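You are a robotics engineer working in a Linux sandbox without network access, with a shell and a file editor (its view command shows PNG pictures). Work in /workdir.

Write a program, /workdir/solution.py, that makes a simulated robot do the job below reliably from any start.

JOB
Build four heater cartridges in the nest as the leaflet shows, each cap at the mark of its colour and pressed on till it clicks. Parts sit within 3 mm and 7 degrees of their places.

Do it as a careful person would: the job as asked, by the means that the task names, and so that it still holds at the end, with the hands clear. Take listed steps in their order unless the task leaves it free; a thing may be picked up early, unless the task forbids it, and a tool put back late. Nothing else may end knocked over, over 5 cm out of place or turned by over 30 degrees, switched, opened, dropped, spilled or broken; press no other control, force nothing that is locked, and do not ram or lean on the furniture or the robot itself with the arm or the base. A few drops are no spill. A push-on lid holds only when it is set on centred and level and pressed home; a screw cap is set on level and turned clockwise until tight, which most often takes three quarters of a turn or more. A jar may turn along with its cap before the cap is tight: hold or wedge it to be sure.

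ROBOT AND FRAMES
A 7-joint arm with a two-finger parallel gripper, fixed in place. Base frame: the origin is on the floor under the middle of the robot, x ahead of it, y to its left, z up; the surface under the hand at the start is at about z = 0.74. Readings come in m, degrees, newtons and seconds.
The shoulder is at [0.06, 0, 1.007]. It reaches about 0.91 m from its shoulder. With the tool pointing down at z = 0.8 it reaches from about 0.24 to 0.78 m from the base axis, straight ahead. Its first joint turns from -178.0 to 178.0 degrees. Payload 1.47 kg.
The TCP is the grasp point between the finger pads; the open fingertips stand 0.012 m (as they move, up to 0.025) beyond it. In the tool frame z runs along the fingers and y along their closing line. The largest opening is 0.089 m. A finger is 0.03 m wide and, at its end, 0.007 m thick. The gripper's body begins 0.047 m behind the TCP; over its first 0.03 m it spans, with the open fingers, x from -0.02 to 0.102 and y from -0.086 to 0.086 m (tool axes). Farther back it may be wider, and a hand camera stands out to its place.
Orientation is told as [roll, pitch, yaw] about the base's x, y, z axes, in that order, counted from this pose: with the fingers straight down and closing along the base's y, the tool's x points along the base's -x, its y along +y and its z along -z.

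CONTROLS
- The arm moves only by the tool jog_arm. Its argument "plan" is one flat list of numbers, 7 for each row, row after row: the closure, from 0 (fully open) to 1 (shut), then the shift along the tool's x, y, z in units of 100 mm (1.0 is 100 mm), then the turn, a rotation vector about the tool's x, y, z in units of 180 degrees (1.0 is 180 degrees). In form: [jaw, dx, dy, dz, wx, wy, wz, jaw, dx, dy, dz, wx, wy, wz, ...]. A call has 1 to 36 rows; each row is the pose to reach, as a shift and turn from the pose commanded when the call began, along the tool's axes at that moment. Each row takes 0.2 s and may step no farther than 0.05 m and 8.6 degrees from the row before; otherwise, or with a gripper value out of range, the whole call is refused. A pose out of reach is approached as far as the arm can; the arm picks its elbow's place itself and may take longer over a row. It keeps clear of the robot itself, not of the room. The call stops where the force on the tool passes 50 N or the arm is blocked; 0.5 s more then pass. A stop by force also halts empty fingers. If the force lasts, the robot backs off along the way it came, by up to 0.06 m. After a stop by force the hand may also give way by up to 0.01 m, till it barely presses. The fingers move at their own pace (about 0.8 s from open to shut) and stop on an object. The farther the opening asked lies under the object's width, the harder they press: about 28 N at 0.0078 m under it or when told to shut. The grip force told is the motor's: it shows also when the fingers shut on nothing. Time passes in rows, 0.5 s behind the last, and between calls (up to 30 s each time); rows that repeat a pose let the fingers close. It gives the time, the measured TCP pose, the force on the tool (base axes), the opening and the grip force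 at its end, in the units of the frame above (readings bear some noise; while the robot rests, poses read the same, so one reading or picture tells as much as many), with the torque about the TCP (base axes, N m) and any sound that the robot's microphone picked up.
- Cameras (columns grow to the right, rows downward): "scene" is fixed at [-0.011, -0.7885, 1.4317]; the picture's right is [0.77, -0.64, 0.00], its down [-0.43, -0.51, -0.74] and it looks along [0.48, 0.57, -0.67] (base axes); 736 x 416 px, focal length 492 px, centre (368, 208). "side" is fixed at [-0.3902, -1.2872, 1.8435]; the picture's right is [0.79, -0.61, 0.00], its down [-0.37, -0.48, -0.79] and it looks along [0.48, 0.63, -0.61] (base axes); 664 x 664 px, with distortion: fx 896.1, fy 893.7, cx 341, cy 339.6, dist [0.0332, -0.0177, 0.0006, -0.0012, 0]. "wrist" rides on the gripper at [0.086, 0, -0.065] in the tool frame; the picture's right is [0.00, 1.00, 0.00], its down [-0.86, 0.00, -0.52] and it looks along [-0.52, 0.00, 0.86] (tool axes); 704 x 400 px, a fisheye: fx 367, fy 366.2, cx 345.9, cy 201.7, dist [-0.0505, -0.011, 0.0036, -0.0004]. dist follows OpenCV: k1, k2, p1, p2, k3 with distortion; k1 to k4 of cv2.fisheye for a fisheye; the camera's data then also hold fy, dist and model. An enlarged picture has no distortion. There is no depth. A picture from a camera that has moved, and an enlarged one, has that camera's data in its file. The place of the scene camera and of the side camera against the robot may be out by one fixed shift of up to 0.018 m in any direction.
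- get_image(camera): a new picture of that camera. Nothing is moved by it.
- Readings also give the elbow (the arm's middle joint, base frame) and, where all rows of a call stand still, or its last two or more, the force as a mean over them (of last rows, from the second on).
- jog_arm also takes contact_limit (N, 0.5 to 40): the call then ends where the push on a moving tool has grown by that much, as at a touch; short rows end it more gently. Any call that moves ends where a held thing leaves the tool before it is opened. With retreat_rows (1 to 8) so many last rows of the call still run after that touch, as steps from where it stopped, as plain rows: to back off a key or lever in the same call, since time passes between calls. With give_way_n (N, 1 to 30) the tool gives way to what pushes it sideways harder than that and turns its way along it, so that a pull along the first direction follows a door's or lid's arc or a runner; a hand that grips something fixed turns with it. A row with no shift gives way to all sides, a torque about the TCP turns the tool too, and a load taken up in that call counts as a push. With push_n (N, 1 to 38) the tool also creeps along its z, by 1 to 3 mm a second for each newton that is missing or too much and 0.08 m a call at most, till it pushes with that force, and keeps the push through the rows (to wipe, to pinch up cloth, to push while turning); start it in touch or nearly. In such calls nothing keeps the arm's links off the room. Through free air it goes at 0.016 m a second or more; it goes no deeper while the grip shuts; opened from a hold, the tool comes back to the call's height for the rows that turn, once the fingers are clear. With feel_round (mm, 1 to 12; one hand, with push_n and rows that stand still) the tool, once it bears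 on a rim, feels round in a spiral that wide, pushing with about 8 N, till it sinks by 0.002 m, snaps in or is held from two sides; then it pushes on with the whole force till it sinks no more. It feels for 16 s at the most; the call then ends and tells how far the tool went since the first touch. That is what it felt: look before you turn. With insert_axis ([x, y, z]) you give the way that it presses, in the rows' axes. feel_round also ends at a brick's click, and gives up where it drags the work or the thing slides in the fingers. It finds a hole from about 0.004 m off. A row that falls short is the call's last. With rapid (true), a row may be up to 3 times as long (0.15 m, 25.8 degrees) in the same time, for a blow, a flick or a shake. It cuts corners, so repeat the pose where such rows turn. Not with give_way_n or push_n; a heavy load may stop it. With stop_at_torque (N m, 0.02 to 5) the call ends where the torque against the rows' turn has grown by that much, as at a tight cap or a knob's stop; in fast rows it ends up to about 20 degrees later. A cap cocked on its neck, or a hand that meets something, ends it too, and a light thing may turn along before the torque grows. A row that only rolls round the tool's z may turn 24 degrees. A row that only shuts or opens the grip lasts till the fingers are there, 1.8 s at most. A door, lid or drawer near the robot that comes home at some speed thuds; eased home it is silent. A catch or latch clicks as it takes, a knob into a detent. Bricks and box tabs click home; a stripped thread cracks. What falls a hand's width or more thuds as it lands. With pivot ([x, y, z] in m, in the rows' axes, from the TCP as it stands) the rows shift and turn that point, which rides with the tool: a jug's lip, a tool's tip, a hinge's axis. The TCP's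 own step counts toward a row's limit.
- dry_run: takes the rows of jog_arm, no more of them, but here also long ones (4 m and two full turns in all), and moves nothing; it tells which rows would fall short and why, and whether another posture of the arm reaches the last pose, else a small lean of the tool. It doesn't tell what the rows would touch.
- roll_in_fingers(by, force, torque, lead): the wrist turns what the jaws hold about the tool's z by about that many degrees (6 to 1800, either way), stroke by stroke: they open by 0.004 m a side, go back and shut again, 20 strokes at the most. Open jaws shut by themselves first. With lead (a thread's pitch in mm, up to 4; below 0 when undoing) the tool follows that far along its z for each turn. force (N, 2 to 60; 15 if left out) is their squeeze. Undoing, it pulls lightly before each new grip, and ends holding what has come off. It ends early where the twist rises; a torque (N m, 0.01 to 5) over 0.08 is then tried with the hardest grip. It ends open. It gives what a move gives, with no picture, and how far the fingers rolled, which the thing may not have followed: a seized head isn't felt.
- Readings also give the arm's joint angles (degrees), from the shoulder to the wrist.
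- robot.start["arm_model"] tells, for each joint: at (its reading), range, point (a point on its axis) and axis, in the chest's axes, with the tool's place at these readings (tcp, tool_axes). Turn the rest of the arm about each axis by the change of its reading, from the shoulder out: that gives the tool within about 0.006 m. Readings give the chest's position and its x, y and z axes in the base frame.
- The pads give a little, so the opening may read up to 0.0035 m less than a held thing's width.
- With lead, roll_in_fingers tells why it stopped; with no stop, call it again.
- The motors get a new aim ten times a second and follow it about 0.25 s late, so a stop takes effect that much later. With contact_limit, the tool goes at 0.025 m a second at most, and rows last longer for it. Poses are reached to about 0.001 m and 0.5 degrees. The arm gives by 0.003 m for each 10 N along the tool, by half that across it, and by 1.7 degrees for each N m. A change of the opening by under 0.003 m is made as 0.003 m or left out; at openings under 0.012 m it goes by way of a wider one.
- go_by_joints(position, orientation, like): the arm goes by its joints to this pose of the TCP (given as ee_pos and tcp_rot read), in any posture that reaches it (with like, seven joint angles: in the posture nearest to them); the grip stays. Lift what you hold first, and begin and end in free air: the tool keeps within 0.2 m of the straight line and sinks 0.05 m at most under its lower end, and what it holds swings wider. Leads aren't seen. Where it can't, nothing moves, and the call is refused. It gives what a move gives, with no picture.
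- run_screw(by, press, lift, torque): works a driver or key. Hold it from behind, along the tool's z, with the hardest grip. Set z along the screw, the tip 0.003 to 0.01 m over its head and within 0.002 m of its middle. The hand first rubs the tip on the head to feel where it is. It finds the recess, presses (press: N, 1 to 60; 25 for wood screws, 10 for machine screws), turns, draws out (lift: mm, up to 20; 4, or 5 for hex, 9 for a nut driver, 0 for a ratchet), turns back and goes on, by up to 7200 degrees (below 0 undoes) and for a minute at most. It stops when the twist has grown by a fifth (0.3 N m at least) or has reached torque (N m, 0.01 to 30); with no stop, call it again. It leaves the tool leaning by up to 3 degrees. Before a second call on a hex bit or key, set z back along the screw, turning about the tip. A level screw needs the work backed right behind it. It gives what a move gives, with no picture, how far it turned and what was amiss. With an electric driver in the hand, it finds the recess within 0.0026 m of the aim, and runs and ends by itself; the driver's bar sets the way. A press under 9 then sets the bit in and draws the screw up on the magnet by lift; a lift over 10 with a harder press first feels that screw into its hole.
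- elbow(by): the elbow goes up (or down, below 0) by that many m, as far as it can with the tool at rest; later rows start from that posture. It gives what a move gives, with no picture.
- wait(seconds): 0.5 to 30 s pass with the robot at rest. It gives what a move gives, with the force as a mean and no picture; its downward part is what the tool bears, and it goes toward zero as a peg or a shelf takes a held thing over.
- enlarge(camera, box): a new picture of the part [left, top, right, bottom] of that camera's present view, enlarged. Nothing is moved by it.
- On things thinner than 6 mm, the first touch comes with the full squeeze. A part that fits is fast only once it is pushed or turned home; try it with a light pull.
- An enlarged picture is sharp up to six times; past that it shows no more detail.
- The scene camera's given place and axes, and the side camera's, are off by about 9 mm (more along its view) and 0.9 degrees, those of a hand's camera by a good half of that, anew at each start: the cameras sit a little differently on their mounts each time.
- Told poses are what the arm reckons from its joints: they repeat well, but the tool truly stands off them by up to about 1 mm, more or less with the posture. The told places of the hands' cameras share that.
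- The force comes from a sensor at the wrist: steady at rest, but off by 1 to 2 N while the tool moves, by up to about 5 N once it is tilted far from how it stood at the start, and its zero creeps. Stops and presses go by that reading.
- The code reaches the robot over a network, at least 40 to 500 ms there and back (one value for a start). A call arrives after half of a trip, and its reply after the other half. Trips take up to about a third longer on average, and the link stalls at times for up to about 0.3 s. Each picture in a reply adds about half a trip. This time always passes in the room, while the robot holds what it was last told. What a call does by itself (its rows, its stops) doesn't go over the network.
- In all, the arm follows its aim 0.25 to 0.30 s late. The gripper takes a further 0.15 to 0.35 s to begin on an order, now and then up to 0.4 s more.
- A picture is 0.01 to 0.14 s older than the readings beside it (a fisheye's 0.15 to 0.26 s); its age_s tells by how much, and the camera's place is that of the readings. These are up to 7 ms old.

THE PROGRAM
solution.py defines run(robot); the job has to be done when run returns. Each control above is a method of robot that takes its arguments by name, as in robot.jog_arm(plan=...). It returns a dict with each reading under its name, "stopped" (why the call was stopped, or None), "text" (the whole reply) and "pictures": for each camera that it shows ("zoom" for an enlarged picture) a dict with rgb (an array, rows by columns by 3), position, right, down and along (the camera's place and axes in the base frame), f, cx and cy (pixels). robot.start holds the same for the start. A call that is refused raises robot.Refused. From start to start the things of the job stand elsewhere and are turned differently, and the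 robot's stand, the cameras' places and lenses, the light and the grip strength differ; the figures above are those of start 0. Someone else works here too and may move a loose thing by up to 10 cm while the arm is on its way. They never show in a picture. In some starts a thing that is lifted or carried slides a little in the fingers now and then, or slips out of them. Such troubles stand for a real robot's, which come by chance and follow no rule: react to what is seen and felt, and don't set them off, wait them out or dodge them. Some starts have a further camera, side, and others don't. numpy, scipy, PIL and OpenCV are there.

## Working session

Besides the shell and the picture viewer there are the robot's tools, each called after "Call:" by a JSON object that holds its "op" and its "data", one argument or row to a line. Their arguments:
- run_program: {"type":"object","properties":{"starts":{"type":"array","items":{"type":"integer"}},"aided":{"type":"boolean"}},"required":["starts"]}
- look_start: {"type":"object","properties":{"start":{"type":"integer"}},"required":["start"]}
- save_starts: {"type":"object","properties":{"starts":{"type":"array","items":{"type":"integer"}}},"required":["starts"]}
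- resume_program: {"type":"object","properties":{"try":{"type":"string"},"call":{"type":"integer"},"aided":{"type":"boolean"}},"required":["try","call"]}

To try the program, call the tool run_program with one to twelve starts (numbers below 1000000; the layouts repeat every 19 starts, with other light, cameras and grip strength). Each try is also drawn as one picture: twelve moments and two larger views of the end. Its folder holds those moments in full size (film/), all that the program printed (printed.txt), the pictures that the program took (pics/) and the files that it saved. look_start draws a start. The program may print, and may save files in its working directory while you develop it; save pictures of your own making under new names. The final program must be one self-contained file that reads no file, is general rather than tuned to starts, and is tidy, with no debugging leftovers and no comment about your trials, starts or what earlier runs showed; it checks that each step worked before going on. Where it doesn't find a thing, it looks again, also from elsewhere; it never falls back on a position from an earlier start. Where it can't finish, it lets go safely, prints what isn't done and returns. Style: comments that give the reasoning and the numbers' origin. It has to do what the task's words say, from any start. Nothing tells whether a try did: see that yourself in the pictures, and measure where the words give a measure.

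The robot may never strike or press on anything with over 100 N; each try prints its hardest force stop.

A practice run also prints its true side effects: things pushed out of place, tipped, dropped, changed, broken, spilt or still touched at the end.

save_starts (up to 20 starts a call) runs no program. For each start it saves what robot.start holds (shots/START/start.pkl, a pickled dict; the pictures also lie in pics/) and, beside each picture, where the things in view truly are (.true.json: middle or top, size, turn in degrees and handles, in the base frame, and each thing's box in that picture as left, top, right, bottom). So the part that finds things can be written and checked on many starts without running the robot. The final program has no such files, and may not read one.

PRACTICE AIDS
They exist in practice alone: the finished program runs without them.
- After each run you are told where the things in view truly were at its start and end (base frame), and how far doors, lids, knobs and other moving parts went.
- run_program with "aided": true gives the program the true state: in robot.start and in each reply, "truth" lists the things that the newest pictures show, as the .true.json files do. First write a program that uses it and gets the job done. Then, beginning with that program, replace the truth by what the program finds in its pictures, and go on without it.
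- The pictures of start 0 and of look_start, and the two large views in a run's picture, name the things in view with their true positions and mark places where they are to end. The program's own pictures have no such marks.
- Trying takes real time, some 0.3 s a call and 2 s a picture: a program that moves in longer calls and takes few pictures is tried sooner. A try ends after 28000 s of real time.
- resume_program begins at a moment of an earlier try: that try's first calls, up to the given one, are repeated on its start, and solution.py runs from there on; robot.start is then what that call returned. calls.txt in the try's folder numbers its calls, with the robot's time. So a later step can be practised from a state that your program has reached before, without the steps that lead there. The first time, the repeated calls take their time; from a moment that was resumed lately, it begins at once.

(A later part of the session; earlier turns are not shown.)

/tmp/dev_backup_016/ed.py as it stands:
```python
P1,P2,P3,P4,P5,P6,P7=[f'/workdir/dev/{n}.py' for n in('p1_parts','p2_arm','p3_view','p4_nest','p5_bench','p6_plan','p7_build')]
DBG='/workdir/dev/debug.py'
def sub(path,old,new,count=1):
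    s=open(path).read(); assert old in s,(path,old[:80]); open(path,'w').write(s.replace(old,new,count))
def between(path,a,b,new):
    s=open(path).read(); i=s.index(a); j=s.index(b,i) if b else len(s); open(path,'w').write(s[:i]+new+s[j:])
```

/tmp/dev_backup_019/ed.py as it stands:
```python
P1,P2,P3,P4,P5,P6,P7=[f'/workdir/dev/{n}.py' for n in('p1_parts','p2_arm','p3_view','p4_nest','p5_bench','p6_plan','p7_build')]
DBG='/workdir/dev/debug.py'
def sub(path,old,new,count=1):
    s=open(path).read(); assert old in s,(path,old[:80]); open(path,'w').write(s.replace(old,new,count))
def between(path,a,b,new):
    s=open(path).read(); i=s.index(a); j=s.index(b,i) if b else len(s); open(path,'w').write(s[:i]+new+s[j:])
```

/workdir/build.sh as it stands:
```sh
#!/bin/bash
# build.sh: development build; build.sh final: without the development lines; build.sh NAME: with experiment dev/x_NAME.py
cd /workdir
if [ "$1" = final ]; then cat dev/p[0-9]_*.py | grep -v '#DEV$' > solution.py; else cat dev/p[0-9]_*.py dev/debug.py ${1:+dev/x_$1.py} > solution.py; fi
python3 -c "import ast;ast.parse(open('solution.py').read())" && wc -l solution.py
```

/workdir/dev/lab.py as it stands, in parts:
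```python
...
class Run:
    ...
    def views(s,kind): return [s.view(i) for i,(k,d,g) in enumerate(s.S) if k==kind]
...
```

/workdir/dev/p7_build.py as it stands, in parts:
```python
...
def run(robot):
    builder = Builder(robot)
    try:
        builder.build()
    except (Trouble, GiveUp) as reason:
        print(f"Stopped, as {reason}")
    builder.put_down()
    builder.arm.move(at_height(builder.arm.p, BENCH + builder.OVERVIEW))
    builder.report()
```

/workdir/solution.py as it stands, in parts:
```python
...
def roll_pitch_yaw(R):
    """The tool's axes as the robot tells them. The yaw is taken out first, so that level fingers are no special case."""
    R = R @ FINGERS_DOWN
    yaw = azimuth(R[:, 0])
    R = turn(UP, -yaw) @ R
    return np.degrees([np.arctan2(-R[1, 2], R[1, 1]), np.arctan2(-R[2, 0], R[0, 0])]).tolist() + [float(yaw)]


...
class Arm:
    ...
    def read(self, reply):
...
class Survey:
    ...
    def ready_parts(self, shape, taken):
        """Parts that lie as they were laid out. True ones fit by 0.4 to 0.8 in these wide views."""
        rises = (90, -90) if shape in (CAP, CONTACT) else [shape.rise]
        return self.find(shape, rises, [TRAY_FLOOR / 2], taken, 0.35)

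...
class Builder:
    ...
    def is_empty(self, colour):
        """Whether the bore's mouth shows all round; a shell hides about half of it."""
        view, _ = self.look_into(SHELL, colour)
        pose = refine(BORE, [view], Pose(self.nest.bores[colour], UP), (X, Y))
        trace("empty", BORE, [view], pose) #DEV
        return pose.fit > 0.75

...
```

```bash
cd /workdir
./build.sh final && awk 'length>120{print FILENAME": "FNR": "length}' solution.py; python3 -m pyflakes solution.py 2>&1 | head; grep -n "DEV\|trace(\|open(\|start [0-9]\|trial" solution.py | head -30; sed -n '/def insert/,/def look_into/p' solution.py
```

```text
1985 solution.py
solution.py: 179: 121
python3.13: No module named pyflakes
605:    # A pose that shows few edges is easily matched, so each range of elevations gets its own trials.
866:            # A lying part takes many more trials, so only what differs from its ground is tried.
907:        for start, views, upright in sorted(rough, key=lambda trial: -trial[0].fit):
908:            # At most three trials to a place, so that one thing doesn't use them all up.
961:def looks_open(view, pose):
1536:        for trials in itertools.chain(([part] for part in doubtful), self.hiding_places()):
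1537:            if trials:
1538:                self.inspect(trials)
1558:    def inspect(self, trials):
1560:        middle, views, around = trials[0].middle, [], self.around(trials[0].middle)
1564:            views.append(self.eyes.close_up(trials, 35 * MM))
1570:            part = max((self.measured(trial, views) for trial in trials), key=lambda part: part.pose.fit)
1593:    def measured(self, trial, views):
1595:        shape = trial.shape
1596:        starts = search(shape, views, [trial.pose], (X, Y, UP), 6 * MM, 1.5 * MM)
1601:            other = any_pose(shape, views, trial.middle)
1610:        if shape is SHELL and pose.axis[2] > 0.7 and not looks_open(views[0], pose):
1656:        if shape is SHELL and part.upright and not looks_open(view, pose):
1873:            if pose.fit > least_fit and in_line and (shape is not SHELL or looks_open(view, pose)):
    def insertions(self, shape, holds, bore):
        """For each hold, the best reach that brings the part into this bore."""
        room = Room(self.room.survey, [part for part in self.parts if apart(part.pose.p, bore) > 3 * MM])
        lowest = [Pose(at_height(bore, release_height(shape, hold, bore)), UP) for hold in holds]
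        return self.cheapest(self.priced(room, replace(hold, opening=hold.width + 10 * MM), *hold.tool_poses(pose), 0)
                             for hold, pose in zip(holds, lowest))

    def picks(self, families, pose):
        return [pick for pick in self.cheapest(self.reaches(holds, pose) for holds in families) if pick.cost < np.inf]

    def plan(self, part, bore):
        """How to take the part, if there is a way, and the reach that lays it down first if that is needed."""
        shape = part.shape
        if part.upright:
            plain, = self.cheapest([self.reaches(rim_holds(shape, 0), part.pose)])
            if plain.cost < self.DETOUR:
                return plain, None
        # No tilt is open that has the wrist lower than the part.
        rise = 90 - angle_between(part.pose.axis, UP)
        tilts = [tilt for tilt in range(-180, 180, 10) if abs(abs(tilt) - 90 + rise) < 80]
        ways = list(itertools.product(tilts, range(len(shape.grips))))
        picks = self.picks([rim_holds(shape, tilt, 0, grip) for tilt, grip in ways]
                           + ([face_holds(1), face_holds(-1)] if shape is UNIT else []), part.pose)
        # Friction holds a part that is taken with the pads' very edge or askew, well enough to lay it elsewhere.
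        for askews in ((0,), (-12, 12), (-24, 24)):
            picks = picks or self.picks([rim_holds(shape, tilt, askew, grip, widest=12)
                                         for tilt, grip in ways for askew in askews], part.pose)
        # Only a unit goes in from lying. The rest are stood up, which also shows a shell's open end.
        direct = [pick for pick in picks if pick.hold.usual and (shape is UNIT or rise > 45)]
        insertions = self.insertions(shape, [pick.hold for pick in direct], bore)
        options = [(pick.cost + insertion.cost, pick, None) for pick, insertion in zip(direct, insertions)]
        lies = None
        for pick in sorted(picks, key=lambda pick: pick.cost):
            if pick.cost + self.DETOUR + 1.5 < min((option[0] for option in options), default=np.inf):
                lies = lies or self.lies(shape)
                laying = self.laying(pick.hold, lies)
                options.append((pick.cost + laying.cost + self.DETOUR, pick, laying))
        return min((option for option in options if option[0] < np.inf), key=lambda option: option[0],
                   default=(np.inf, None, None))[1:]

    def lies(self, shape):
        """Ways to let a part go on a free spot: the spot, the part's pose and the cost of going on from there."""
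        lies, directions = [], range(0, 360, 30)
        for spot in self.room.free_spots(self.model.shoulder):
            def resting(direction, rise):
                return Pose(spot + shape.over_lowest(rise) * UP, heading(direction, rise))

            # Lying on its side a part is best taken with the fingers leaning 15 degrees toward its foot.
            lying = [resting(direction, shape.toppled) for direction in directions]
            holds = rim_holds(shape, 75 - shape.toppled, grip=len(shape.grips) - 1)[::4]
            onward = self.cheapest(self.reaches(holds, pose) for pose in lying)
            last_resort = 0 if shape is UNIT else 4 * self.DETOUR
            lies += [(spot, pose, reach.cost + last_resort) for pose, reach in zip(lying, onward)]
            if shape is not UNIT:
                onward, = self.cheapest([self.reaches(rim_holds(shape, 0)[::4], resting(0, 90))])
                lies.append((spot, resting(0, 90), onward.cost))
                # Let go aslant, it settles on its foot as long as its middle is over that.
                toppling = np.degrees(np.arctan2(shape.radius, shape.to_middle))
                lies += [(spot, resting(direction, 90 - share * toppling), onward.cost + 6 * share ** 2)
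                         for direction in directions for share in (0.5, 0.75)]
        return lies

    def laying(self, hold, lies):
        """The reach that lets a held part go in the best of these ways, from 2 mm up."""
        reaches = []
        for spot, pose, cost in lies:
            p, R = hold.tool_poses(pose)
            # Where the fingers' corners reach lower than the part, it has to drop a little.
            corners = p[:, 2] + (R[:, 2] @ hand_points(hold.opening)[0].T).min(1)
            drop = np.maximum(spot[2] + 2 * MM - corners, 0)
            reaches += self.priced(self.room, hold, p + (2 * MM + drop)[:, None] * UP, R,
                                   cost + np.where(drop < 18 * MM, 0.3 * drop / MM, np.inf))
        return self.cheapest([sorted(reaches, key=lambda reach: reach.cost)[:150]])[0]

    def raking(self, part):
        """The reach that has the low edge of the shut, leaning fingers over the back of a
        part, from where they can draw it into the open."""
        shape, axis, room = part.shape, part.pose.axis, self.room
        points, radii = shape.spine(part.pose.p, axis)
        points, radii = points[radii > 0.6 * shape.radius], radii[radii > 0.6 * shape.radius]
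        middle, half_heights = points.mean(0), radii * np.linalg.norm(axis[:2])
        bottom, top = (points[:, 2] - half_heights).min(), (points[:, 2] + half_heights).max()
        openness, reaches = room.openness(self.model.shoulder), []
        edge = Hold(np.array([-FINGER_HALF_WIDTH, 0, fingertip(0)]), UP, 0, 0)
        R = np.array([hand_facing(facing, lean) for facing in range(0, 360, 30) for lean in (25, 45, 65)])
        for way in map(heading, range(0, 360, 20)):
            path = room.survey.cells(points + np.linspace(0, RAKE_STROKE, 8)[:, None, None] * way)
            # A mean rise of 2 mm along the way costs as much as 20 mm less room at its end.
            rise = np.maximum(room.grown[6 * MM] + room.survey.floor - bottom, 0)[path].mean()
            cost = rise / (2 * MM) - openness[path][-1].mean() / (20 * MM) + np.abs(R[:, :, 1] @ way)
            back = ((middle - points) @ way + radii * np.linalg.norm(np.cross(way, axis))).max()
            # Behind the part is best. Under a higher wall the edge has to make do with its top.
            for behind, price in ((back + 3 * MM, 0), (back / 2, 2), (0, 3)):
                p = at_height(middle - behind * way, top + 8 * MM) - R @ edge.p
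                costs = cost + price + room.hand_crowding(p + RAKE_STROKE * way, R, 0)
                reaches += [replace(reach, onward=way) for reach in self.priced(room, edge, p, R, costs)]
        reaches.sort(key=lambda reach: reach.cost)
        return self.cheapest([reaches[:600]])[0], top + 8 * MM - bottom


# ---------------------------------------------------------------------------
# The work itself
# ---------------------------------------------------------------------------
class Eyes:
    """The wrist camera."""

    def __init__(self, robot, arm):
        self.robot, self.arm = robot, arm
        self.mount, self.mount_error = None, np.zeros(6)
        # Rows of: told place of the camera - TCP reading = tool's axes @ mount + bias. To begin with, bias = 0.
        self.equations = np.c_[np.zeros((3, 3)), np.eye(3), np.zeros(3)]
        self.lens = self.wide().picture

    def view(self, picture):
        """The camera's told mount can differ from the task's figure by millimetres, and the TCP reading
        has a bias of up to 1 mm. Pictures at many turns of the hand tell the one from the other."""
        arm = self.arm
        lever = picture["position"] - (arm.p + arm.reading_offset)
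        self.equations = np.r_[self.equations, np.c_[arm.R, np.eye(3), lever]]
        self.mount = np.linalg.lstsq(self.equations[:, :6], self.equations[:, 6], rcond=None)[0][:3]
        view = View(picture, self.mount, self.mount_error, arm.gap)
        arm.agree_with(view)
        return view

    def keep_still(self):
        """The arm follows 0.3 s late, and a picture is up to 0.26 s older than the place told with it."""
        self.arm.read(self.robot.wait(seconds=0.5))

    def wide(self):
        self.keep_still()
        return self.view(self.robot.get_image(camera="wrist")["pictures"]["wrist"])

    def close_up(self, parts, margin):
        """An enlarged picture that takes in these parts and a margin round them."""
        self.keep_still()
        right, down, along = (self.arm.R @ CAMERA_AXES).T
        now = View(dict(self.lens, position=self.arm.p + self.arm.R @ self.mount, right=right, down=down, along=along),
                   self.mount, self.mount_error, self.arm.gap)
        points, radii = (np.concatenate(values) for values in
                         zip(*(part.shape.spine(part.pose.p, part.pose.axis) for part in parts)))
        pixels = now.project(points + (radii + margin)[:, None] * np.array([right, -right, down, -down])[:, None])
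        low, high = pixels.min((0, 1)), pixels.max((0, 1))
        size = np.array(self.lens["rgb"].shape[1::-1])
        half = np.clip((high - low).max(), 60, size[1] - 2) / 2
        middle = np.clip((low + high) / 2, half, size - half)
        box = [*(middle - half).tolist(), *(middle + half).tolist()]
        return self.view(self.robot.enlarge(camera="wrist", box=box)["pictures"]["zoom"])


class Builder:
    OVERVIEW = 0.30         # the TCP's height over the bench at which the hand clears the leaflet
    HOVER = 35 * MM         # from a grip back to where the part is looked at
    GOOD_FIT = 0.45         # in close-ups true parts fit by 0.55 to 0.98, wrong poses by under 0.4
    ATTEMPTS = 10

    def __init__(self, robot):
        self.arm = Arm(robot)
        self.eyes = Eyes(robot, self.arm)
        self.nest = self.survey = None
        self.stacks = {}        # the parts that are built in, for each colour
        self.loose = []         # the parts that were seen lying about
        self.failures = []      # reaches that did not work out
        self.held = self.hold = None
        self.in_work = None     # the colour of the cartridge that is being worked on

    # ----- getting about -----

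    def built(self):
        return [part for stack in self.stacks.values() for part in stack]

    def known(self):
        return self.loose + self.built()

    def planner(self, without=None):
        parts = [part for part in self.known() if part is not without]
        return Planner(self.arm.model, self.survey, parts, self.failures)

    def around(self, point):
        """The known things that may hide a part at this point."""
        things = self.loose + [part for colour in self.stacks for part in self.in_nest(colour)]
        return [part for part in things if apart(part.middle, point) < 0.1]

    def overview(self, target):
        """The tool's pose high over the bench with the camera looking at a point from above."""
        shoulder = self.arm.model.shoulder
        distance, direction = apart(target, shoulder), azimuth(target - shoulder)
        # Any nearer and the elbow leans back against the robot's pole; any farther and the arm is at full stretch.
        camera = np.clip(distance, 0.44, 0.66)
        # With a lean of 31 degrees the camera looks straight down, from 0.04 m beyond the TCP and
        # 0.4 m over the bench. 8 degrees less keep the point away from the fingers in the picture.
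        lean = 23 + np.degrees(np.arctan2(distance - camera, 0.4))
        return (at_height(shoulder + (camera - 0.04) * heading(direction), BENCH + self.OVERVIEW),
                hand_facing(direction, lean))

    def expect_held(self):
        """Empty jaws stand at the opening asked with no force, or are shut on each other."""
        for _ in range(2):
            if not self.held or (self.arm.grip_force > 1.5 and self.arm.gap > self.hold.width / 2):
                return
            self.arm.set_opening(self.arm.opening)
        lost, self.held = self.held, None
        raise Trouble(f"the {lost.shape.name} is not in the fingers")

    def feel(self, move, *pose, **options):
        """Runs a move and gives the reason if it was stopped. The robot's own alarm that a
        part has left the fingers can be false, so the grip decides that."""
        for _ in range(4):
            stopped = move(*pose, **options)
            self.expect_held()
            if "left the tool" not in (stopped or ""):
                break
        return stopped

    def go(self, move, *pose):
        stopped = self.feel(move, *pose)
        if stopped:
            raise Trouble(f"the arm was stopped on its way: {stopped}")

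    def swing(self, p, R):
        self.go(self.arm.swing, p, R, self.arm.model.solve(p[None], R[None])[0][0])

    def travel(self, p, R, may_detour=True):
        """Up, across and down to a pose in free air."""
        arm, shoulder, load = self.arm, self.arm.model.shoulder, []
        if self.held:
            spine, radii = self.held.shape.spine(self.hold.p, self.hold.axis)
            load = [spine + radii[:, None] * side for side in (X, -X, UP, -UP)]
        passage = Passage(Room(self.survey, self.known()), arm, load)
        start, end = passage.ends(p, R, 15 * MM)
        q = arm.model.solve(end[None], R[None])[0][0]
        turns = np.array([arm.R, *arm.joint_path(q)[1][1:-1], R])
< truncated lines 254-403 >
...points[:, 2] - radii - ground) > HEIGHT_DOUBT
        return part.pose.fit > (0.6 if under else self.GOOD_FIT) and not (twin or sunk or inside or afloat)

    def measured(self, trial, views):
        """The part that fits these close views best, starting from a guess at it."""
        shape = trial.shape
        starts = search(shape, views, [trial.pose], (X, Y, UP), 6 * MM, 1.5 * MM)
        pose = best_fit(shape, views, starts, reach=2 * MM)
        pose.fit = self.agreement(shape, views, pose)
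        # A shell's outline is the same end for end, so a known direction is kept.
        if pose.fit < (0.5 if shape in (SHELL, UNIT) else 0.8):
            other = any_pose(shape, views, trial.middle)
            other.fit = self.agreement(shape, views, other)
            pose = max(pose, other, key=lambda pose: pose.fit)
        # The fit is good to about a degree, and what stands on its end stands plumb.
        if abs(pose.axis[2]) > np.cos(np.radians(3)):
            pose.axis = np.sign(pose.axis[2]) * UP
        # A wick is the same both ways up, and a shell that stands shows which end is open.
        if shape in (SHELL, WICK) and pose.axis[2] < (-0.7 if shape is SHELL else 0):
            pose = pose.end_for_end(shape)
        if shape is SHELL and pose.axis[2] > 0.7 and not looks_open(views[0], pose):
            pose = pose.end_for_end(shape)
        # Close views tell the height twice as well as wide ones.
        return Part(shape, self.survey.settled(shape, pose, HEIGHT_DOUBT / 2),
                    cap_colour(views[0], pose) if shape is CAP else "")

    @staticmethod
    def agreement(shape, views, pose):
        """The worst fit in any view, each allowed the millimetre by which the arm may stand off."""
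        return min(refine(shape, [view], pose, view.axes.T[:2], reach=1.2 * MM).fit for view in views)

    def on_hand(self, shape, colour):
        """The loose parts that would do for this bore. If none is in sight, looks anew from other places."""
        for shift in (None, 0.06, -0.06, 0):
            if shift is not None:
                self.take_stock(self.look_over_bench(shift))
            parts = [part for part in self.loose if part.shape is shape and part.colour in ("", colour)]
            if parts:
                return parts
        raise GiveUp("none is to be seen")

    # ----- handling -----

    def pick(self, part, reach):
        """Looks at the part from just above, takes it and lifts it free."""
        arm, shape, hold = self.arm, part.shape, reach.hold
        self.failures.append(reach)     # till it has worked
        arm.set_opening(hold.opening)
        self.travel(reach.p + self.HOVER * way_out(reach.R), reach.R)
        self.loose.remove(part)
        view = self.eyes.close_up([part], 10 * MM)
        view.in_the_way = self.around(part.middle)
        if part.plumb:
            pose = best_fit(shape, [view], search(shape, [view], [part.pose], (X, Y), 8 * MM), tipping=False)
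        else:
            # Two views gave a lying part's slope better than this one can, and its height to the tray's floor.
            poses = []
            for height in (0, -TRAY_FLOOR, TRAY_FLOOR):
                guesses = [Pose(part.pose.p + height * UP, turn(UP, angle) @ part.pose.axis) for angle in (0, -3, 3)]
                poses += [refine(shape, [view], start, (X, Y), across(start.axis)[:1])
                          for start in search(shape, [view], guesses, (X, Y), 8 * MM, keep=5)]
            # A long outline fits nearly as well when shifted along itself, so each mm of shift costs a little.
            price = np.array([0.01, 0.01, 0.02]) / MM
            pose = max(poses, key=lambda pose: pose.fit - np.linalg.norm((pose.p - part.pose.p) * price))
        if pose.fit < self.GOOD_FIT or (shape is CAP and cap_colour(view, pose) != part.colour):
            raise Trouble(f"the {shape.name} is no longer where it was seen")
        if shape is SHELL and part.upright and not looks_open(view, pose):
            raise Trouble("the shell stands upside down")
        p, R = hold.tool_pose_near(pose, reach.R)
        self.go(arm.move, p + 0.6 * self.HOVER * way_out(R), R)
        if arm.move(p, R, contact_limit=5) and np.linalg.norm(arm.p - p) > 2 * MM:
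            raise Trouble(f"the fingers met something short of the {shape.name}")
        arm.set_opening(max(hold.width - shape.squeeze * MM, 0))
        # A rigid part reads at most its width. A tray's wall would add 3.5 mm, and the tray would come along.
        if arm.gap > hold.width + 1.5 * MM:
            arm.set_opening(hold.opening)
            raise Trouble(f"the fingers closed on more than the {shape.name}")
        # The pads centre the part between them; in their plane it is where the arm has really got to.
        place, axis = np.where(Y, [hold.p, hold.axis], [pose.p - arm.p, pose.axis] @ arm.R)
        self.held, self.hold = part, replace(hold, p=place, axis=unit_vector(axis))
        self.expect_held()
        self.failures.pop()
        self.go(arm.move, p + self.HOVER * way_out(R), R)

    def let_go(self):
        self.held = None
        self.arm.set_opening(self.hold.width + 10 * MM)
        self.go(self.arm.move, self.arm.p + self.HOVER * way_out(self.arm.R))

    def pose_in_hand(self):
        return Pose(self.arm.p + self.arm.R @ self.hold.p, self.arm.R @ self.hold.axis)

    def lay_down(self, reach):
        """Lets the held part go where the reach has it, and sees how it has come to lie."""
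        self.failures.append(reach)     # till it has worked
        self.travel(reach.p + 25 * MM * UP, reach.R)
        self.feel(self.arm.move, reach.p - 1.5 * MM * UP, reach.R, contact_limit=3)
        part = replace(self.held, pose=self.pose_in_hand())
        self.let_go()
        if not self.inspect([part]):
            raise Trouble(f"the {part.shape.name} did not stay where it was laid")
        self.failures.pop()

    def rake(self, part):
        """Draws a part that is wedged in somewhere into the open, and sees how it has come to lie."""
        arm = self.arm
        reach, depth = self.planner(without=part).raking(part)
        if reach.cost == np.inf:
            raise Trouble(f"there is no room or reach to get at the {part.shape.name}")
        self.failures.append(reach)     # a second go shall be a different one
        arm.set_opening(0)
        self.travel(reach.p, reach.R)
        self.loose.remove(part)
        unloaded, lowest = arm.force, reach.p[2] - depth + 4 * MM
        # The edge feels its way down whatever is there, to 4 mm over the ground. Pressed on by
        # 1 mm, which is 3 N, it takes the part along by friction if it doesn't get behind it.
        for _ in range(11):
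            if (arm.force - unloaded)[2] < 2 and arm.p[2] > lowest + 1 * MM:
                if arm.move(at_height(arm.p, lowest), contact_limit=2):
                    arm.move(arm.p - 1 * MM * UP)
            stopped = arm.move(arm.p + RAKE_STROKE / 11 * reach.onward, contact_limit=6)
            if stopped or apart(arm.force, unloaded) > 6:
                break
        moved = replace(part, pose=Pose(part.pose.p + 0.7 * at_height(arm.p - reach.p, 0), part.pose.axis))
        self.go(arm.move, arm.p + (depth + 10 * MM) * UP)
        arm.set_opening(FULL_OPENING)
        if not self.inspect([moved]):
            raise Trouble(f"the {part.shape.name} did not come along with the fingers")

    def put_down(self):
        """Frees the fingers of what they still hold: on a free spot if they can, else right below."""
        for _ in range(2):
            try:
                if self.held:
                    planner = self.planner()
                    laying = planner.laying(self.hold, planner.lies(self.held.shape))
                    if laying.cost < np.inf:
                        self.lay_down(laying)
            except Trouble as trouble:
                print(f"while putting a part down: {trouble}")
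        if self.held:
            self.arm.move(at_height(self.arm.p, self.nest.bench), contact_limit=3)
            self.held = None
            self.arm.set_opening(self.arm.gap + 10 * MM)

    def clear_hand(self):
        """After trouble: puts down what is still held, and backs the fingers out of where they are."""
        self.put_down()
        if self.arm.move(self.arm.p + self.HOVER * way_out(self.arm.R)):
            # Rows are blocked close to the robot's own body, from where its joints still find a way.
            above = self.arm.p + 0.15 * UP
            self.swing(above, hand_facing(azimuth(above - self.arm.model.shoulder)))

    def in_nest(self, colour):
        """The nest's body round a bore and what is built into it."""
        return [Part(BLOCK, Pose(self.nest.bores[colour], UP))] + self.stacks[colour]

    def held_shape(self):
        shape = self.held.shape
        return replace(shape, squash=self.arm.gap / self.hold.width) if shape is WICK else shape

    def see_held(self, colour):
        """Measures the hold anew; gives the picture, and whether the part has moved in the fingers.
        Between flat pads it can only slide and swivel."""
        shape, told = self.held_shape(), self.pose_in_hand()
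        mouth = Pose(self.nest.bores[colour] + SHELL.seat * MM * UP * bool(self.stacks[colour]), UP)
        view = self.eyes.close_up([Part(shape, told), Part(BORE, mouth)], 8 * MM)
        view.in_the_way = self.in_nest(colour)
        R, told = view.tool_R, self.pose_in_hand()
        starts = search(shape, [view], [told], (R[:, 0], R[:, 2]), 4 * MM, keep=2)
        pose = best_fit(shape, [view], starts, tipping=False)
        swivelled = refine(shape, [view], pose, (X, Y, UP), [np.cross(told.axis, R[:, 1])])
        if swivelled.fit < 0.6:
            guesses = [Pose(told.p, turn(R[:, 1], angle) @ told.axis) for angle in range(-48, 49, 4)]
            for start in search(shape, [view], guesses, (R[:, 0], R[:, 2]), 18 * MM, 1.2 * MM, keep=5):
                other = refine(shape, [view], start, (X, Y, UP), [np.cross(start.axis, R[:, 1])])
                swivelled = max(swivelled, other, key=lambda pose: pose.fit)
        if swivelled.fit > pose.fit + 0.02:
            pose = swivelled
        if pose.fit < self.GOOD_FIT:
            raise Trouble(f"the {shape.name} is not to be made out in the fingers")
        # The distance from the camera is told by the part's size alone, and that is good to a percent
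        # or two. While the part shows where it should, the known hold is the better guess for it.
        sight = unit_vector(told.p - view.eye)
        if np.linalg.norm(np.cross(pose.p - told.p, sight)) < 1.2 * MM:
            pose.p = pose.p - 0.7 * ((pose.p - told.p) @ sight) * sight
        self.hold = replace(self.hold, p=(pose.p - view.tool_p) @ R, axis=pose.axis @ R)
        return view, np.linalg.norm(pose.p - told.p) > 3 * MM or angle_between(pose.axis, told.axis) > 4

    def guide(self, colour):
        """What the held part goes into or onto: the bore, the shell, the unit's wire or the contact."""
        stack = self.stacks[colour]
        if not stack:
            return Part(BORE, Pose(self.nest.bores[colour], UP))
        return stack[0 if self.held.shape in (WICK, UNIT) else -1]

    def see_guide(self, colour, view):
        """The guide's pose, if it shows in its place. Seen in the same picture as the held
        part, the arm's own error of up to a millimetre drops out."""
        guide = self.guide(colour)
        view.in_the_way = [part for part in self.in_nest(colour) if part is not guide]
        view.in_the_way.append(Part(self.held.shape, self.pose_in_hand()))
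        pose = refine(guide.shape, [view], guide.pose, (X, Y), reach=1 * MM)
        return pose if pose.fit > self.GOOD_FIT and apart(pose.p, guide.pose.p) < 2.5 * MM else None

    def see_target(self, colour, view):
        """The point that the held part's axis must go through."""
        shape, pose = self.held.shape, self.see_guide(colour, view)
        if shape is WICK and not pose:
            raise Trouble("the shell is not to be seen in its bore")
        # With other parts the hand can hide the guide; then its calibrated place has to do.
        pose = pose or self.guide(colour).pose
        return pose.p + (WIRE_END * pose.axis if shape is CONTACT else 0)

    def wick_has_lodged(self, colour):
        """A soft wick can stick in the shell's mouth and would draw the shell out. A short
        lift shows that. Both are then set back, and once let go the wick drops in."""
        stopped_at = self.arm.p
        self.go(self.arm.move, stopped_at + 8 * MM * UP)
        if self.see_guide(colour, self.see_held(colour)[0]):
            return False
        self.feel(self.arm.move, stopped_at, contact_limit=WICK.push)
        return True

    def insert(self, colour):
        """Brings the held part over its bore, lines it up by sight and lowers it by feel."""
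        arm, shape, bore, stack = self.arm, self.held.shape, self.nest.bores[colour], self.stacks[colour]
        top = bore[2] + (0, SHELL.seat * MM, SHELL.seat * MM, WIRE_TOP, WIRE_TOP)[len(stack)]
        over = Pose(at_height(bore, top + 12 * MM + shape.below), UP)
        nudges = [(0, 0), (0, 0), (1, 0), (-1, 0), (0, 1), (0, -1), (2, 0), (-2, 0)]
        planned = None
        for _ in range(14):
            if planned is None or abs(self.hold.tilt - planned.hold.tilt) > 6:
                planned, = self.planner().insertions(shape, [self.hold], bore)
                if planned.cost == np.inf or not -40 < self.hold.tilt < 100:
                    raise Trouble(f"the {shape.name} has swivelled too far in the fingers")
            self.travel(*self.hold.tool_pose_near(over, planned.R))
            view, moved = self.see_held(colour)
            if moved:
                continue
            if not nudges:
                break
            facing = unit_vector(at_height(np.cross(arm.R[:, 1], UP), 0))
            target = self.see_target(colour, view) + 0.7 * MM * np.array(nudges.pop(0)) @ [facing, arm.R[:, 1]]
            p, R = self.hold.tool_pose_near(Pose(at_height(target, over.p[2] - 5 * MM), UP), arm.R)
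            self.go(arm.move, p, R)
            lowest = release_height(shape, self.hold, bore)
            on_seat = lowest < bore[2] + (shape.seat + 1) * MM
            bottom = arm.p - (self.pose_in_hand().p[2] - lowest + 2 * MM * on_seat) * UP
            self.feel(arm.move, bottom, contact_limit=shape.push)
            short = self.pose_in_hand().p[2] - lowest
            # A part that caught on an edge may have slid in the fingers instead of stopping the hand.
            entered = short < (CAP_PROUD if shape is CAP else 3 * MM) and not self.see_held(colour)[1]
            if entered or (shape is WICK and self.wick_has_lodged(colour)):
                self.let_go()
                return
            self.go(arm.move, p, R)
        raise Trouble(f"the {shape.name} does not go in")

    def look_into(self, shape, colour):
```

```bash
cd /workdir && sed -n 179p solution.py && cat > /tmp/e.py <<'EOF'
exec(open('dev/ed.py').read())
import re
sub(P3,'gets its own trials.','gets its own guesses.')
sub(P5,'takes many more trials,','takes many more guesses,')
sub(P5,'key=lambda trial: -trial[0].fit','key=lambda entry: -entry[0].fit')
sub(P5,'At most three trials to a place','At most three fits to a place')
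s=open(P7).read(); s=re.sub(r'\btrials\b','guesses',s); s=re.sub(r'\btrial\b','guess',s); open(P7,'w').write(s)
sub(P7,'# in close-ups true parts fit by 0.55 to 0.98, wrong poses by under 0.4','# in a close-up a part shows over half of its outline; clutter matches under 0.4')
sub(P5,'"""Parts that lie as they were laid out. True ones fit by 0.4 to 0.8 in these wide views."""','"""Parts that lie as they were laid out. Wide views are coarse, so a third of the outline has to do."""')
sub(P7,'''            except Trouble as trouble:
                print(f"{colour} {shape.name}: {trouble}; looking again")''','''            except (Trouble, self.arm.robot.Refused) as trouble:
                print(f"{colour} {shape.name}: {trouble}; looking again")''')
sub(P7,'except (Trouble, GiveUp) as reason:','except (Trouble, GiveUp, robot.Refused) as reason:')
sub(P2,'''    """The tool's axes as the robot tells them. The yaw is taken out first, so that level fingers are no special case."""''','''    """The tool's axes as the robot tells them. With the yaw taken out first, level fingers are no special case."""''')
EOF
python3 /tmp/e.py; ./build.sh final && awk 'length>120{print FNR": "length}' solution.py
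python3 - <<'EOF'
import ast,re,builtins
src=open('/workdir/solution.py').read(); t=ast.parse(src)
names=set()
for n in ast.walk(t):
    if isinstance(n,(ast.FunctionDef,ast.ClassDef)): names.add(n.name)
    elif isinstance(n,ast.Name) and isinstance(n.ctx,ast.Store): names.add(n.id)
    elif isinstance(n,ast.Attribute) and isinstance(n.ctx,ast.Store): names.add(n.attr)
    elif isinstance(n,ast.alias): names.add((n.asname or n.name).split('.')[0])
    elif isinstance(n,ast.arg): names.add(n.arg)
    elif isinstance(n,ast.ExceptHandler) and n.name: names.add(n.name)
print('used once:',[n for n in names if len(re.findall(r'\b'+n+r'\b',src))<2])
print('undefined:',{n.id for n in ast.walk(t) if isinstance(n,ast.Name) and isinstance(n.ctx,ast.Load)}-names-set(dir(builtins)))
EOF
grep -n "guesses\|guess\b" dev/p7_build.py | cut -c1-140 | head -30; grep -h "is not in the fingers" runs/01[2-9]*/log.txt runs/02[05]*/log.txt | awk '{print $4}' | sort | uniq -c
```

```text
    """The tool's axes as the robot tells them. The yaw is taken out first, so that level fingers are no special case."""
1985 solution.py
used once: []
undefined: set()
230:        for guesses in itertools.chain(([part] for part in doubtful), self.hiding_places()):
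231:            if guesses:
232:                self.inspect(guesses)
252:    def inspect(self, guesses):
254:        middle, views, around = guesses[0].middle, [], self.around(guesses[0].middle)
258:            views.append(self.eyes.close_up(guesses, 35 * MM))
264:            part = max((self.measured(guess, views) for guess in guesses), key=lambda part: part.pose.fit)
288:    def measured(self, guess, views):
289:        """The part that fits these close views best, starting from a guess at it."""
290:        shape = guess.shape
291:        starts = search(shape, views, [guess.pose], (X, Y, UP), 6 * MM, 1.5 * MM)
296:            other = any_pose(shape, views, guess.middle)
343:                guesses = [Pose(part.pose.p + height * UP, turn(UP, angle) @ part.pose.axis) for angle in (0, -3, 3)]
345:                          for start in search(shape, [view], guesses, (X, Y), 8 * MM, keep=5)]
462:            guesses = [Pose(told.p, turn(R[:, 1], angle) @ told.axis) for angle in range(-48, 49, 4)]
463:            for start in search(shape, [view], guesses, (R[:, 0], R[:, 2]), 18 * MM, 1.2 * MM, keep=5):
472:        # or two. While the part shows where it should, the known hold is the better guess for it.
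573:            guesses = [Pose(seat.p + height * MM * UP, UP) for height in heights]
574:            starts = search(shape, [view], guesses, (X, Y, UP), 2.1 * MM, 0.7 * MM)
      2 cap
     17 contact
      5 shell
     27 unit
     14 wick
```

Call:
{"op": "run_program", "data": {
  "starts": [4014,4015,4016,4017,4001,4005]
}}

```text
start 4014: the program ran to its end; ended at 1143 s after 854 calls; force stops 0; side effects: none; picture: runs/039_start4014/film.png
truly, at the start (base frame, m): large shell middle [0.454, 0.34, 0.775], turned -76.0 degrees; large wick middle [0.379, 0.323, 0.766], turned -76.0 degrees; large unit middle [0.591, -0.09, 0.75], turned 87.0 degrees; brass contact middle [0.353, -0.276, 0.75], turned -97.0 degrees; large shell middle [0.47, 0.289, 0.775], turned -76.0 degrees; large wick middle [0.388, 0.269, 0.766], turned -76.0 degrees; large unit middle [0.683, -0.423, 0.75], turned 116.0 degrees; brass contact middle [0.339, -0.329, 0.75], turned -97.0 degrees; large shell middle [0.475, 0.235, 0.775], turned -76.0 degrees; large wick middle [0.399, 0.216, 0.766], turned -76.0 degrees; large unit middle [0.559, -0.164, 0.75], turned -32.0 degrees; brass contact middle [0.337, -0.383, 0.75], turned -97.0 degrees; large shell middle [0.494, 0.183, 0.775], turned -76.0 degrees; large wick middle [0.418, 0.165, 0.766], turned -76.0 degrees; large unit middle [0.375, -0.568, 0.75], turned -53.0 degrees; brass contact middle [0.331, -0.437, 0.75], turned -97.0 degrees
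truly, at the end (base frame, m): large shell middle [0.493, 0.007, 0.777], turned -116.0 degrees; large wick middle [0.494, 0.007, 0.77], turned -132.0 degrees; large unit middle [0.493, 0.007, 0.792], turned 45.0 degrees; brass contact middle [0.493, 0.006, 0.817], turned -58.0 degrees; large shell middle [0.493, -0.109, 0.777], turned -115.0 degrees; large wick middle [0.493, -0.05, 0.77], turned -125.0 degrees; large unit middle [0.493, -0.167, 0.792], turned 29.0 degrees; brass contact middle [0.493, -0.05, 0.817], turned -57.0 degrees; large shell middle [0.493, -0.051, 0.777], turned -115.0 degrees; large wick middle [0.493, -0.167, 0.77], turned -125.0 degrees; large unit middle [0.493, -0.051, 0.792], turned 107.0 degrees; brass contact middle [0.493, -0.167, 0.817], turned -64.0 degrees; large shell middle [0.493, -0.167, 0.777], turned -116.0 degrees; large wick middle [0.493, -0.109, 0.77], turned -145.0 degrees; large unit middle [0.493, -0.109, 0.792], turned 99.0 degrees; brass contact middle [0.493, -0.109, 0.817], turned -47.0 degrees
blue wick: the wick is not in the fingers; looking again
green wick: the fingers closed on more than the wick; looking again
All four cartridges are built.

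start 4015: the program ran to its end; ended at 881 s after 674 calls; force stops 0; side effects: none; picture: runs/039_start4015/film.png
truly, at the start (base frame, m): large shell middle [0.274, 0.628, 0.775], turned -59.0 degrees; large wick middle [0.208, 0.589, 0.766], turned -59.0 degrees; large unit middle [0.816, -0.077, 0.75], turned -131.0 degrees; brass contact middle [0.578, 0.089, 0.75], turned -41.0 degrees; large shell middle [0.304, 0.583, 0.775], turned -59.0 degrees; large wick middle [0.232, 0.541, 0.766], turned -59.0 degrees; large unit middle [0.51, 0.021, 0.75], turned 44.0 degrees; brass contact middle [0.614, 0.048, 0.75], turned -41.0 degrees; large shell middle [0.326, 0.533, 0.775], turned -59.0 degrees; large wick middle [0.258, 0.493, 0.766], turned -59.0 degrees; large unit middle [0.625, -0.104, 0.75], turned -47.0 degrees; brass contact middle [0.658, 0.017, 0.75], turned -41.0 degrees; large shell middle [0.359, 0.49, 0.775], turned -59.0 degrees; large wick middle [0.291, 0.45, 0.766], turned -59.0 degrees; large unit middle [0.912, 0.119, 0.75], turned 57.0 degrees; brass contact middle [0.699, -0.018, 0.75], turned -41.0 degrees
truly, at the end (base frame, m): large shell middle [0.45, 0.389, 0.777], turned -86.0 degrees; large wick middle [0.572, 0.267, 0.77], turned -105.0 degrees; large unit middle [0.491, 0.348, 0.792], turned 0.0 degrees; brass contact middle [0.491, 0.348, 0.817], turned -11.0 degrees; large shell middle [0.532, 0.307, 0.777], turned -109.0 degrees; large wick middle [0.491, 0.348, 0.77], turned -95.0 degrees; large unit middle [0.45, 0.39, 0.792], turned 132.0 degrees; brass contact middle [0.572, 0.266, 0.817], turned -21.0 degrees; large shell middle [0.491, 0.348, 0.777], turned -79.0 degrees;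 large wick middle [0.449, 0.39, 0.77], turned -97.0 degrees; large unit middle [0.573, 0.266, 0.792], turned 122.0 degrees; brass contact middle [0.532, 0.307, 0.817], turned -9.0 degrees; large shell middle [0.573, 0.266, 0.777], turned -79.0 degrees; large wick middle [0.532, 0.307, 0.77], turned -89.0 degrees; large unit middle [0.532, 0.307, 0.792], turned 110.0 degrees; brass contact middle [0.45, 0.389, 0.817], turned 2.0 degrees
All four cartridges are built.

start 4016: the program ran to its end; ended at 908 s after 686 calls; force stops 0; side effects: none; picture: runs/039_start4016/film.png
truly, at the start (base frame, m): large shell middle [0.493, 0.322, 0.775], turned -77.0 degrees; large wick middle [0.418, 0.305, 0.766], turned -77.0 degrees; large unit middle [0.375, -0.037, 0.75], turned 20.0 degrees; brass contact middle [0.385, -0.324, 0.75], turned -87.0 degrees; large shell middle [0.507, 0.27, 0.775], turned -77.0 degrees; large wick middle [0.426, 0.252, 0.766], turned -77.0 degrees; large unit middle [0.264, -0.399, 0.749], turned 85.0 degrees; brass contact middle [0.38, -0.378, 0.75], turned -87.0 degrees; large shell middle [0.512, 0.216, 0.775], turned -77.0 degrees; large wick middle [0.435, 0.199, 0.766], turned -77.0 degrees; large unit middle [0.605, -0.028, 0.75], turned 73.0 degrees; brass contact middle [0.388, -0.432, 0.75], turned -87.0 degrees; large shell middle [0.53, 0.164, 0.775], turned -77.0 degrees; large wick middle [0.454, 0.147, 0.766], turned -77.0 degrees; large unit middle [0.59, -0.215, 0.75], turned -110.0 degrees; brass contact middle [0.391, -0.486, 0.75], turned -87.0 degrees
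truly, at the end (base frame, m): large shell middle [0.493, -0.051, 0.777], turned -128.0 degrees; large wick middle [0.493, -0.109, 0.77], turned -126.0 degrees; large unit middle [0.493, -0.051, 0.792], turned 120.0 degrees; brass contact middle [0.493, 0.007, 0.817], turned -47.0 degrees; large shell middle [0.493, -0.109, 0.777], turned -107.0 degrees; large wick middle [0.493, -0.051, 0.77], turned -111.0 degrees; large unit middle [0.493, 0.007, 0.792], turned 66.0 degrees; brass contact middle [0.493, -0.051, 0.817], turned -48.0 degrees; large shell middle [0.493, 0.007, 0.777], turned -107.0 degrees; large wick middle [0.493, 0.007, 0.77], turned -112.0 degrees; large unit middle [0.493, -0.109, 0.792], turned 116.0 degrees; brass contact middle [0.493, -0.168, 0.817], turned -61.0 degrees; large shell middle [0.493, -0.167, 0.777], turned -122.0 degrees; large wick middle [0.493, -0.168, 0.77], turned -129.0 degrees; large unit middle [0.493, -0.168, 0.792], turned -126.0 degrees; brass contact middle [0.494, -0.109, 0.817], turned -38.0 degrees
All four cartridges are built.

start 4017: the program ran to its end; ended at 1102 s after 663 calls; force stops 0; side effects: none; picture: runs/039_start4017/film.png
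truly, at the start (base frame, m): large shell middle [0.443, 0.268, 0.775], turned -81.0 degrees; large wick middle [0.367, 0.256, 0.766], turned -81.0 degrees; large unit middle [0.314, -0.121, 0.75], turned 48.0 degrees; brass contact middle [0.394, -0.349, 0.75], turned -91.0 degrees; large shell middle [0.454, 0.215, 0.775], turned -81.0 degrees; large wick middle [0.371, 0.202, 0.766], turned -81.0 degrees; large unit middle [0.38, -0.229, 0.75], turned 147.0 degrees; brass contact middle [0.386, -0.403, 0.75], turned -91.0 degrees; large shell middle [0.455, 0.16, 0.775], turned -81.0 degrees; large wick middle [0.378, 0.148, 0.766], turned -81.0 degrees; large unit middle [0.726, -0.54, 0.75], turned -160.0 degrees; brass contact middle [0.39, -0.457, 0.75], turned -91.0 degrees; large shell middle [0.47, 0.108, 0.775], turned -81.0 degrees; large wick middle [0.392, 0.096, 0.766], turned -81.0 degrees; large unit middle [0.567, -0.639, 0.75], turned 112.0 degrees; brass contact middle [0.391, -0.511, 0.75], turned -91.0 degrees
truly, at the end (base frame, m): large shell middle [0.493, -0.159, 0.777], turned -130.0 degrees; large wick middle [0.494, -0.102, 0.77], turned -135.0 degrees; large unit middle [0.494, -0.044, 0.792], turned 50.0 degrees; brass contact middle [0.493, -0.159, 0.817], turned -60.0 degrees; large shell middle [0.493, -0.217, 0.777], turned -131.0 degrees; large wick middle [0.493, -0.217, 0.77], turned -130.0 degrees; large unit middle [0.493, -0.217, 0.792], turned 166.0 degrees; brass contact middle [0.493, -0.217, 0.817], turned -69.0 degrees; large shell middle [0.493, -0.101, 0.777], turned -113.0 degrees; large wick middle [0.493, -0.044, 0.77], turned -119.0 degrees; large unit middle [0.493, -0.16, 0.792], turned -108.0 degrees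; brass contact middle [0.493, -0.101, 0.817], turned -49.0 degrees; large shell middle [0.493, -0.043, 0.777], turned -104.0 degrees; large wick middle [0.493, -0.16, 0.77], turned -127.0 degrees; large unit middle [0.493, -0.101, 0.792], turned 163.0 degrees; brass contact middle [0.494, -0.043, 0.817], turned -38.0 degrees
All four cartridges are built.

start 4001: the program ran to its end; ended at 1275 s after 780 calls; force stops 0; side effects: none; picture: runs/039_start4001/film.png
truly, at the start (base frame, m): large shell middle [0.553, 0.293, 0.775], turned -85.0 degrees; large wick middle [0.476, 0.286, 0.766], turned -85.0 degrees; large unit middle [0.576, -0.06, 0.75], turned 85.0 degrees; brass contact middle [0.359, -0.404, 0.75], turned -82.0 degrees; large shell middle [0.561, 0.24, 0.775], turned -85.0 degrees; large wick middle [0.478, 0.232, 0.766], turned -85.0 degrees; large unit middle [0.601, -0.148, 0.75], turned 146.0 degrees; brass contact middle [0.359, -0.459, 0.75], turned -82.0 degrees; large shell middle [0.559, 0.185, 0.775], turned -85.0 degrees; large wick middle [0.481, 0.178, 0.766], turned -85.0 degrees; large unit middle [0.664, -0.553, 0.75], turned 101.0 degrees; brass contact middle [0.371, -0.512, 0.75], turned -82.0 degrees; large shell middle [0.57, 0.132, 0.775], turned -85.0 degrees; large wick middle [0.492, 0.125, 0.766], turned -85.0 degrees; large unit middle [0.647, -0.26, 0.75], turned 5.0 degrees; brass contact middle [0.379, -0.565, 0.75], turned -82.0 degrees
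truly, at the end (base frame, m): large shell middle [0.493, -0.043, 0.777], turned -124.0 degrees; large wick middle [0.493, -0.043, 0.77], turned -110.0 degrees; large unit middle [0.493, -0.217, 0.792], turned -128.0 degrees; brass contact middle [0.493, -0.217, 0.817], turned -62.0 degrees; large shell middle [0.493, -0.159, 0.777], turned -140.0 degrees; large wick middle [0.493, -0.217, 0.77], turned -141.0 degrees; large unit middle [0.493, -0.043, 0.792], turned -18.0 degrees; brass contact middle [0.493, -0.101, 0.817], turned -33.0 degrees; large shell middle [0.493, -0.101, 0.777], turned -112.0 degrees; large wick middle [0.494, -0.101, 0.77], turned -127.0 degrees; large unit middle [0.493, -0.159, 0.792], turned 4.0 degrees; brass contact middle [0.493, -0.043, 0.817], turned -33.0 degrees; large shell middle [0.493, -0.217, 0.777], turned -124.0 degrees; large wick middle [0.493, -0.159, 0.77], turned -128.0 degrees; large unit middle [0.493, -0.102, 0.792], turned -41.0 degrees; brass contact middle [0.493, -0.159, 0.817], turned -113.0 degrees
green unit: the unit is not in the fingers; looking again
green contact: the contact is not in the fingers; looking again
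All four cartridges are built.

start 4005: the program ran to its end; ended at 1052 s after 670 calls; force stops 0; side effects: none; picture: runs/039_start4005/film.png
truly, at the start (base frame, m): large shell middle [0.285, 0.539, 0.775], turned -66.0 degrees; large wick middle [0.214, 0.509, 0.766], turned -66.0 degrees; large unit middle [0.418, 0.078, 0.75], turned 79.0 degrees; brass contact middle [0.578, 0.014, 0.75], turned -39.0 degrees; large shell middle [0.309, 0.491, 0.775], turned -66.0 degrees; large wick middle [0.232, 0.458, 0.766], turned -66.0 degrees; large unit middle [0.653, 0.253, 0.75], turned -104.0 degrees; brass contact middle [0.615, -0.026, 0.75], turned -39.0 degrees; large shell middle [0.324, 0.439, 0.775], turned -66.0 degrees; large wick middle [0.252, 0.407, 0.766], turned -66.0 degrees; large unit middle [0.522, 0.12, 0.75], turned 170.0 degrees; brass contact middle [0.66, -0.057, 0.75], turned -39.0 degrees; large shell middle [0.351, 0.392, 0.775], turned -66.0 degrees; large wick middle [0.279, 0.36, 0.766], turned -66.0 degrees; large unit middle [0.883, -0.059, 0.75], turned 57.0 degrees; brass contact middle [0.702, -0.09, 0.75], turned -39.0 degrees
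truly, at the end (base frame, m): large shell middle [0.45, 0.319, 0.777], turned -96.0 degrees; large wick middle [0.45, 0.319, 0.77], turned -93.0 degrees; large unit middle [0.532, 0.237, 0.792], turned 130.0 degrees; brass contact middle [0.449, 0.319, 0.817], turned 2.0 degrees; large shell middle [0.491, 0.278, 0.777], turned -97.0 degrees; large wick middle [0.491, 0.278, 0.77], turned -109.0 degrees; large unit middle [0.573, 0.195, 0.792], turned -162.0 degrees; brass contact middle [0.532, 0.237, 0.817], turned -8.0 degrees; large shell middle [0.532, 0.236, 0.777], turned -95.0 degrees; large wick middle [0.532, 0.237, 0.77], turned -108.0 degrees; large unit middle [0.491, 0.278, 0.792], turned 22.0 degrees; brass contact middle [0.573, 0.195, 0.817], turned -11.0 degrees; large shell middle [0.573, 0.195, 0.777], turned -98.0 degrees; large wick middle [0.573, 0.195, 0.77], turned -114.0 degrees; large unit middle [0.45, 0.319, 0.792], turned 165.0 degrees; brass contact middle [0.491, 0.278, 0.817], turned 0.0 degrees
All four cartridges are built.
```

```bash
cd /workdir && cp solution.py /workdir/dev/final_039.py
ls runs/039_start4014 runs/039_start4014/film; ls runs/039_start4014/pics | tail -6; ls runs/039_start4014/pics | wc -l; python3 -c "
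import cv2,glob
for f in sorted(glob.glob('runs/039_start4014/film/*'))[-3:]+['runs/039_start4014/film.png']: print(f,cv2.imread(f).shape)"; du -sh runs; df -h /workdir | tail -1
```

```text
runs/039_start4014:
calls.txt
film
film.png
pics
printed.txt
solution.py

runs/039_start4014/film:
00_0s.png
01_37s.png
02_95s.png
03_137s.png
04_193s.png
05_267s.png
06_374s.png
07_515s.png
08_714s.png
09_839s.png
10_981s.png
11_1143s.png
889_zoom.json
889_zoom.png
894_zoom.json
894_zoom.png
909_zoom.json
909_zoom.png
324
runs/039_start4014/film/09_839s.png (400, 640, 3)
runs/039_start4014/film/10_981s.png (400, 640, 3)
runs/039_start4014/film/11_1143s.png (400, 640, 3)
runs/039_start4014/film.png (1000, 1280, 3)
13G	runs
/dev/vda        252G   15G   67G  18% /
```

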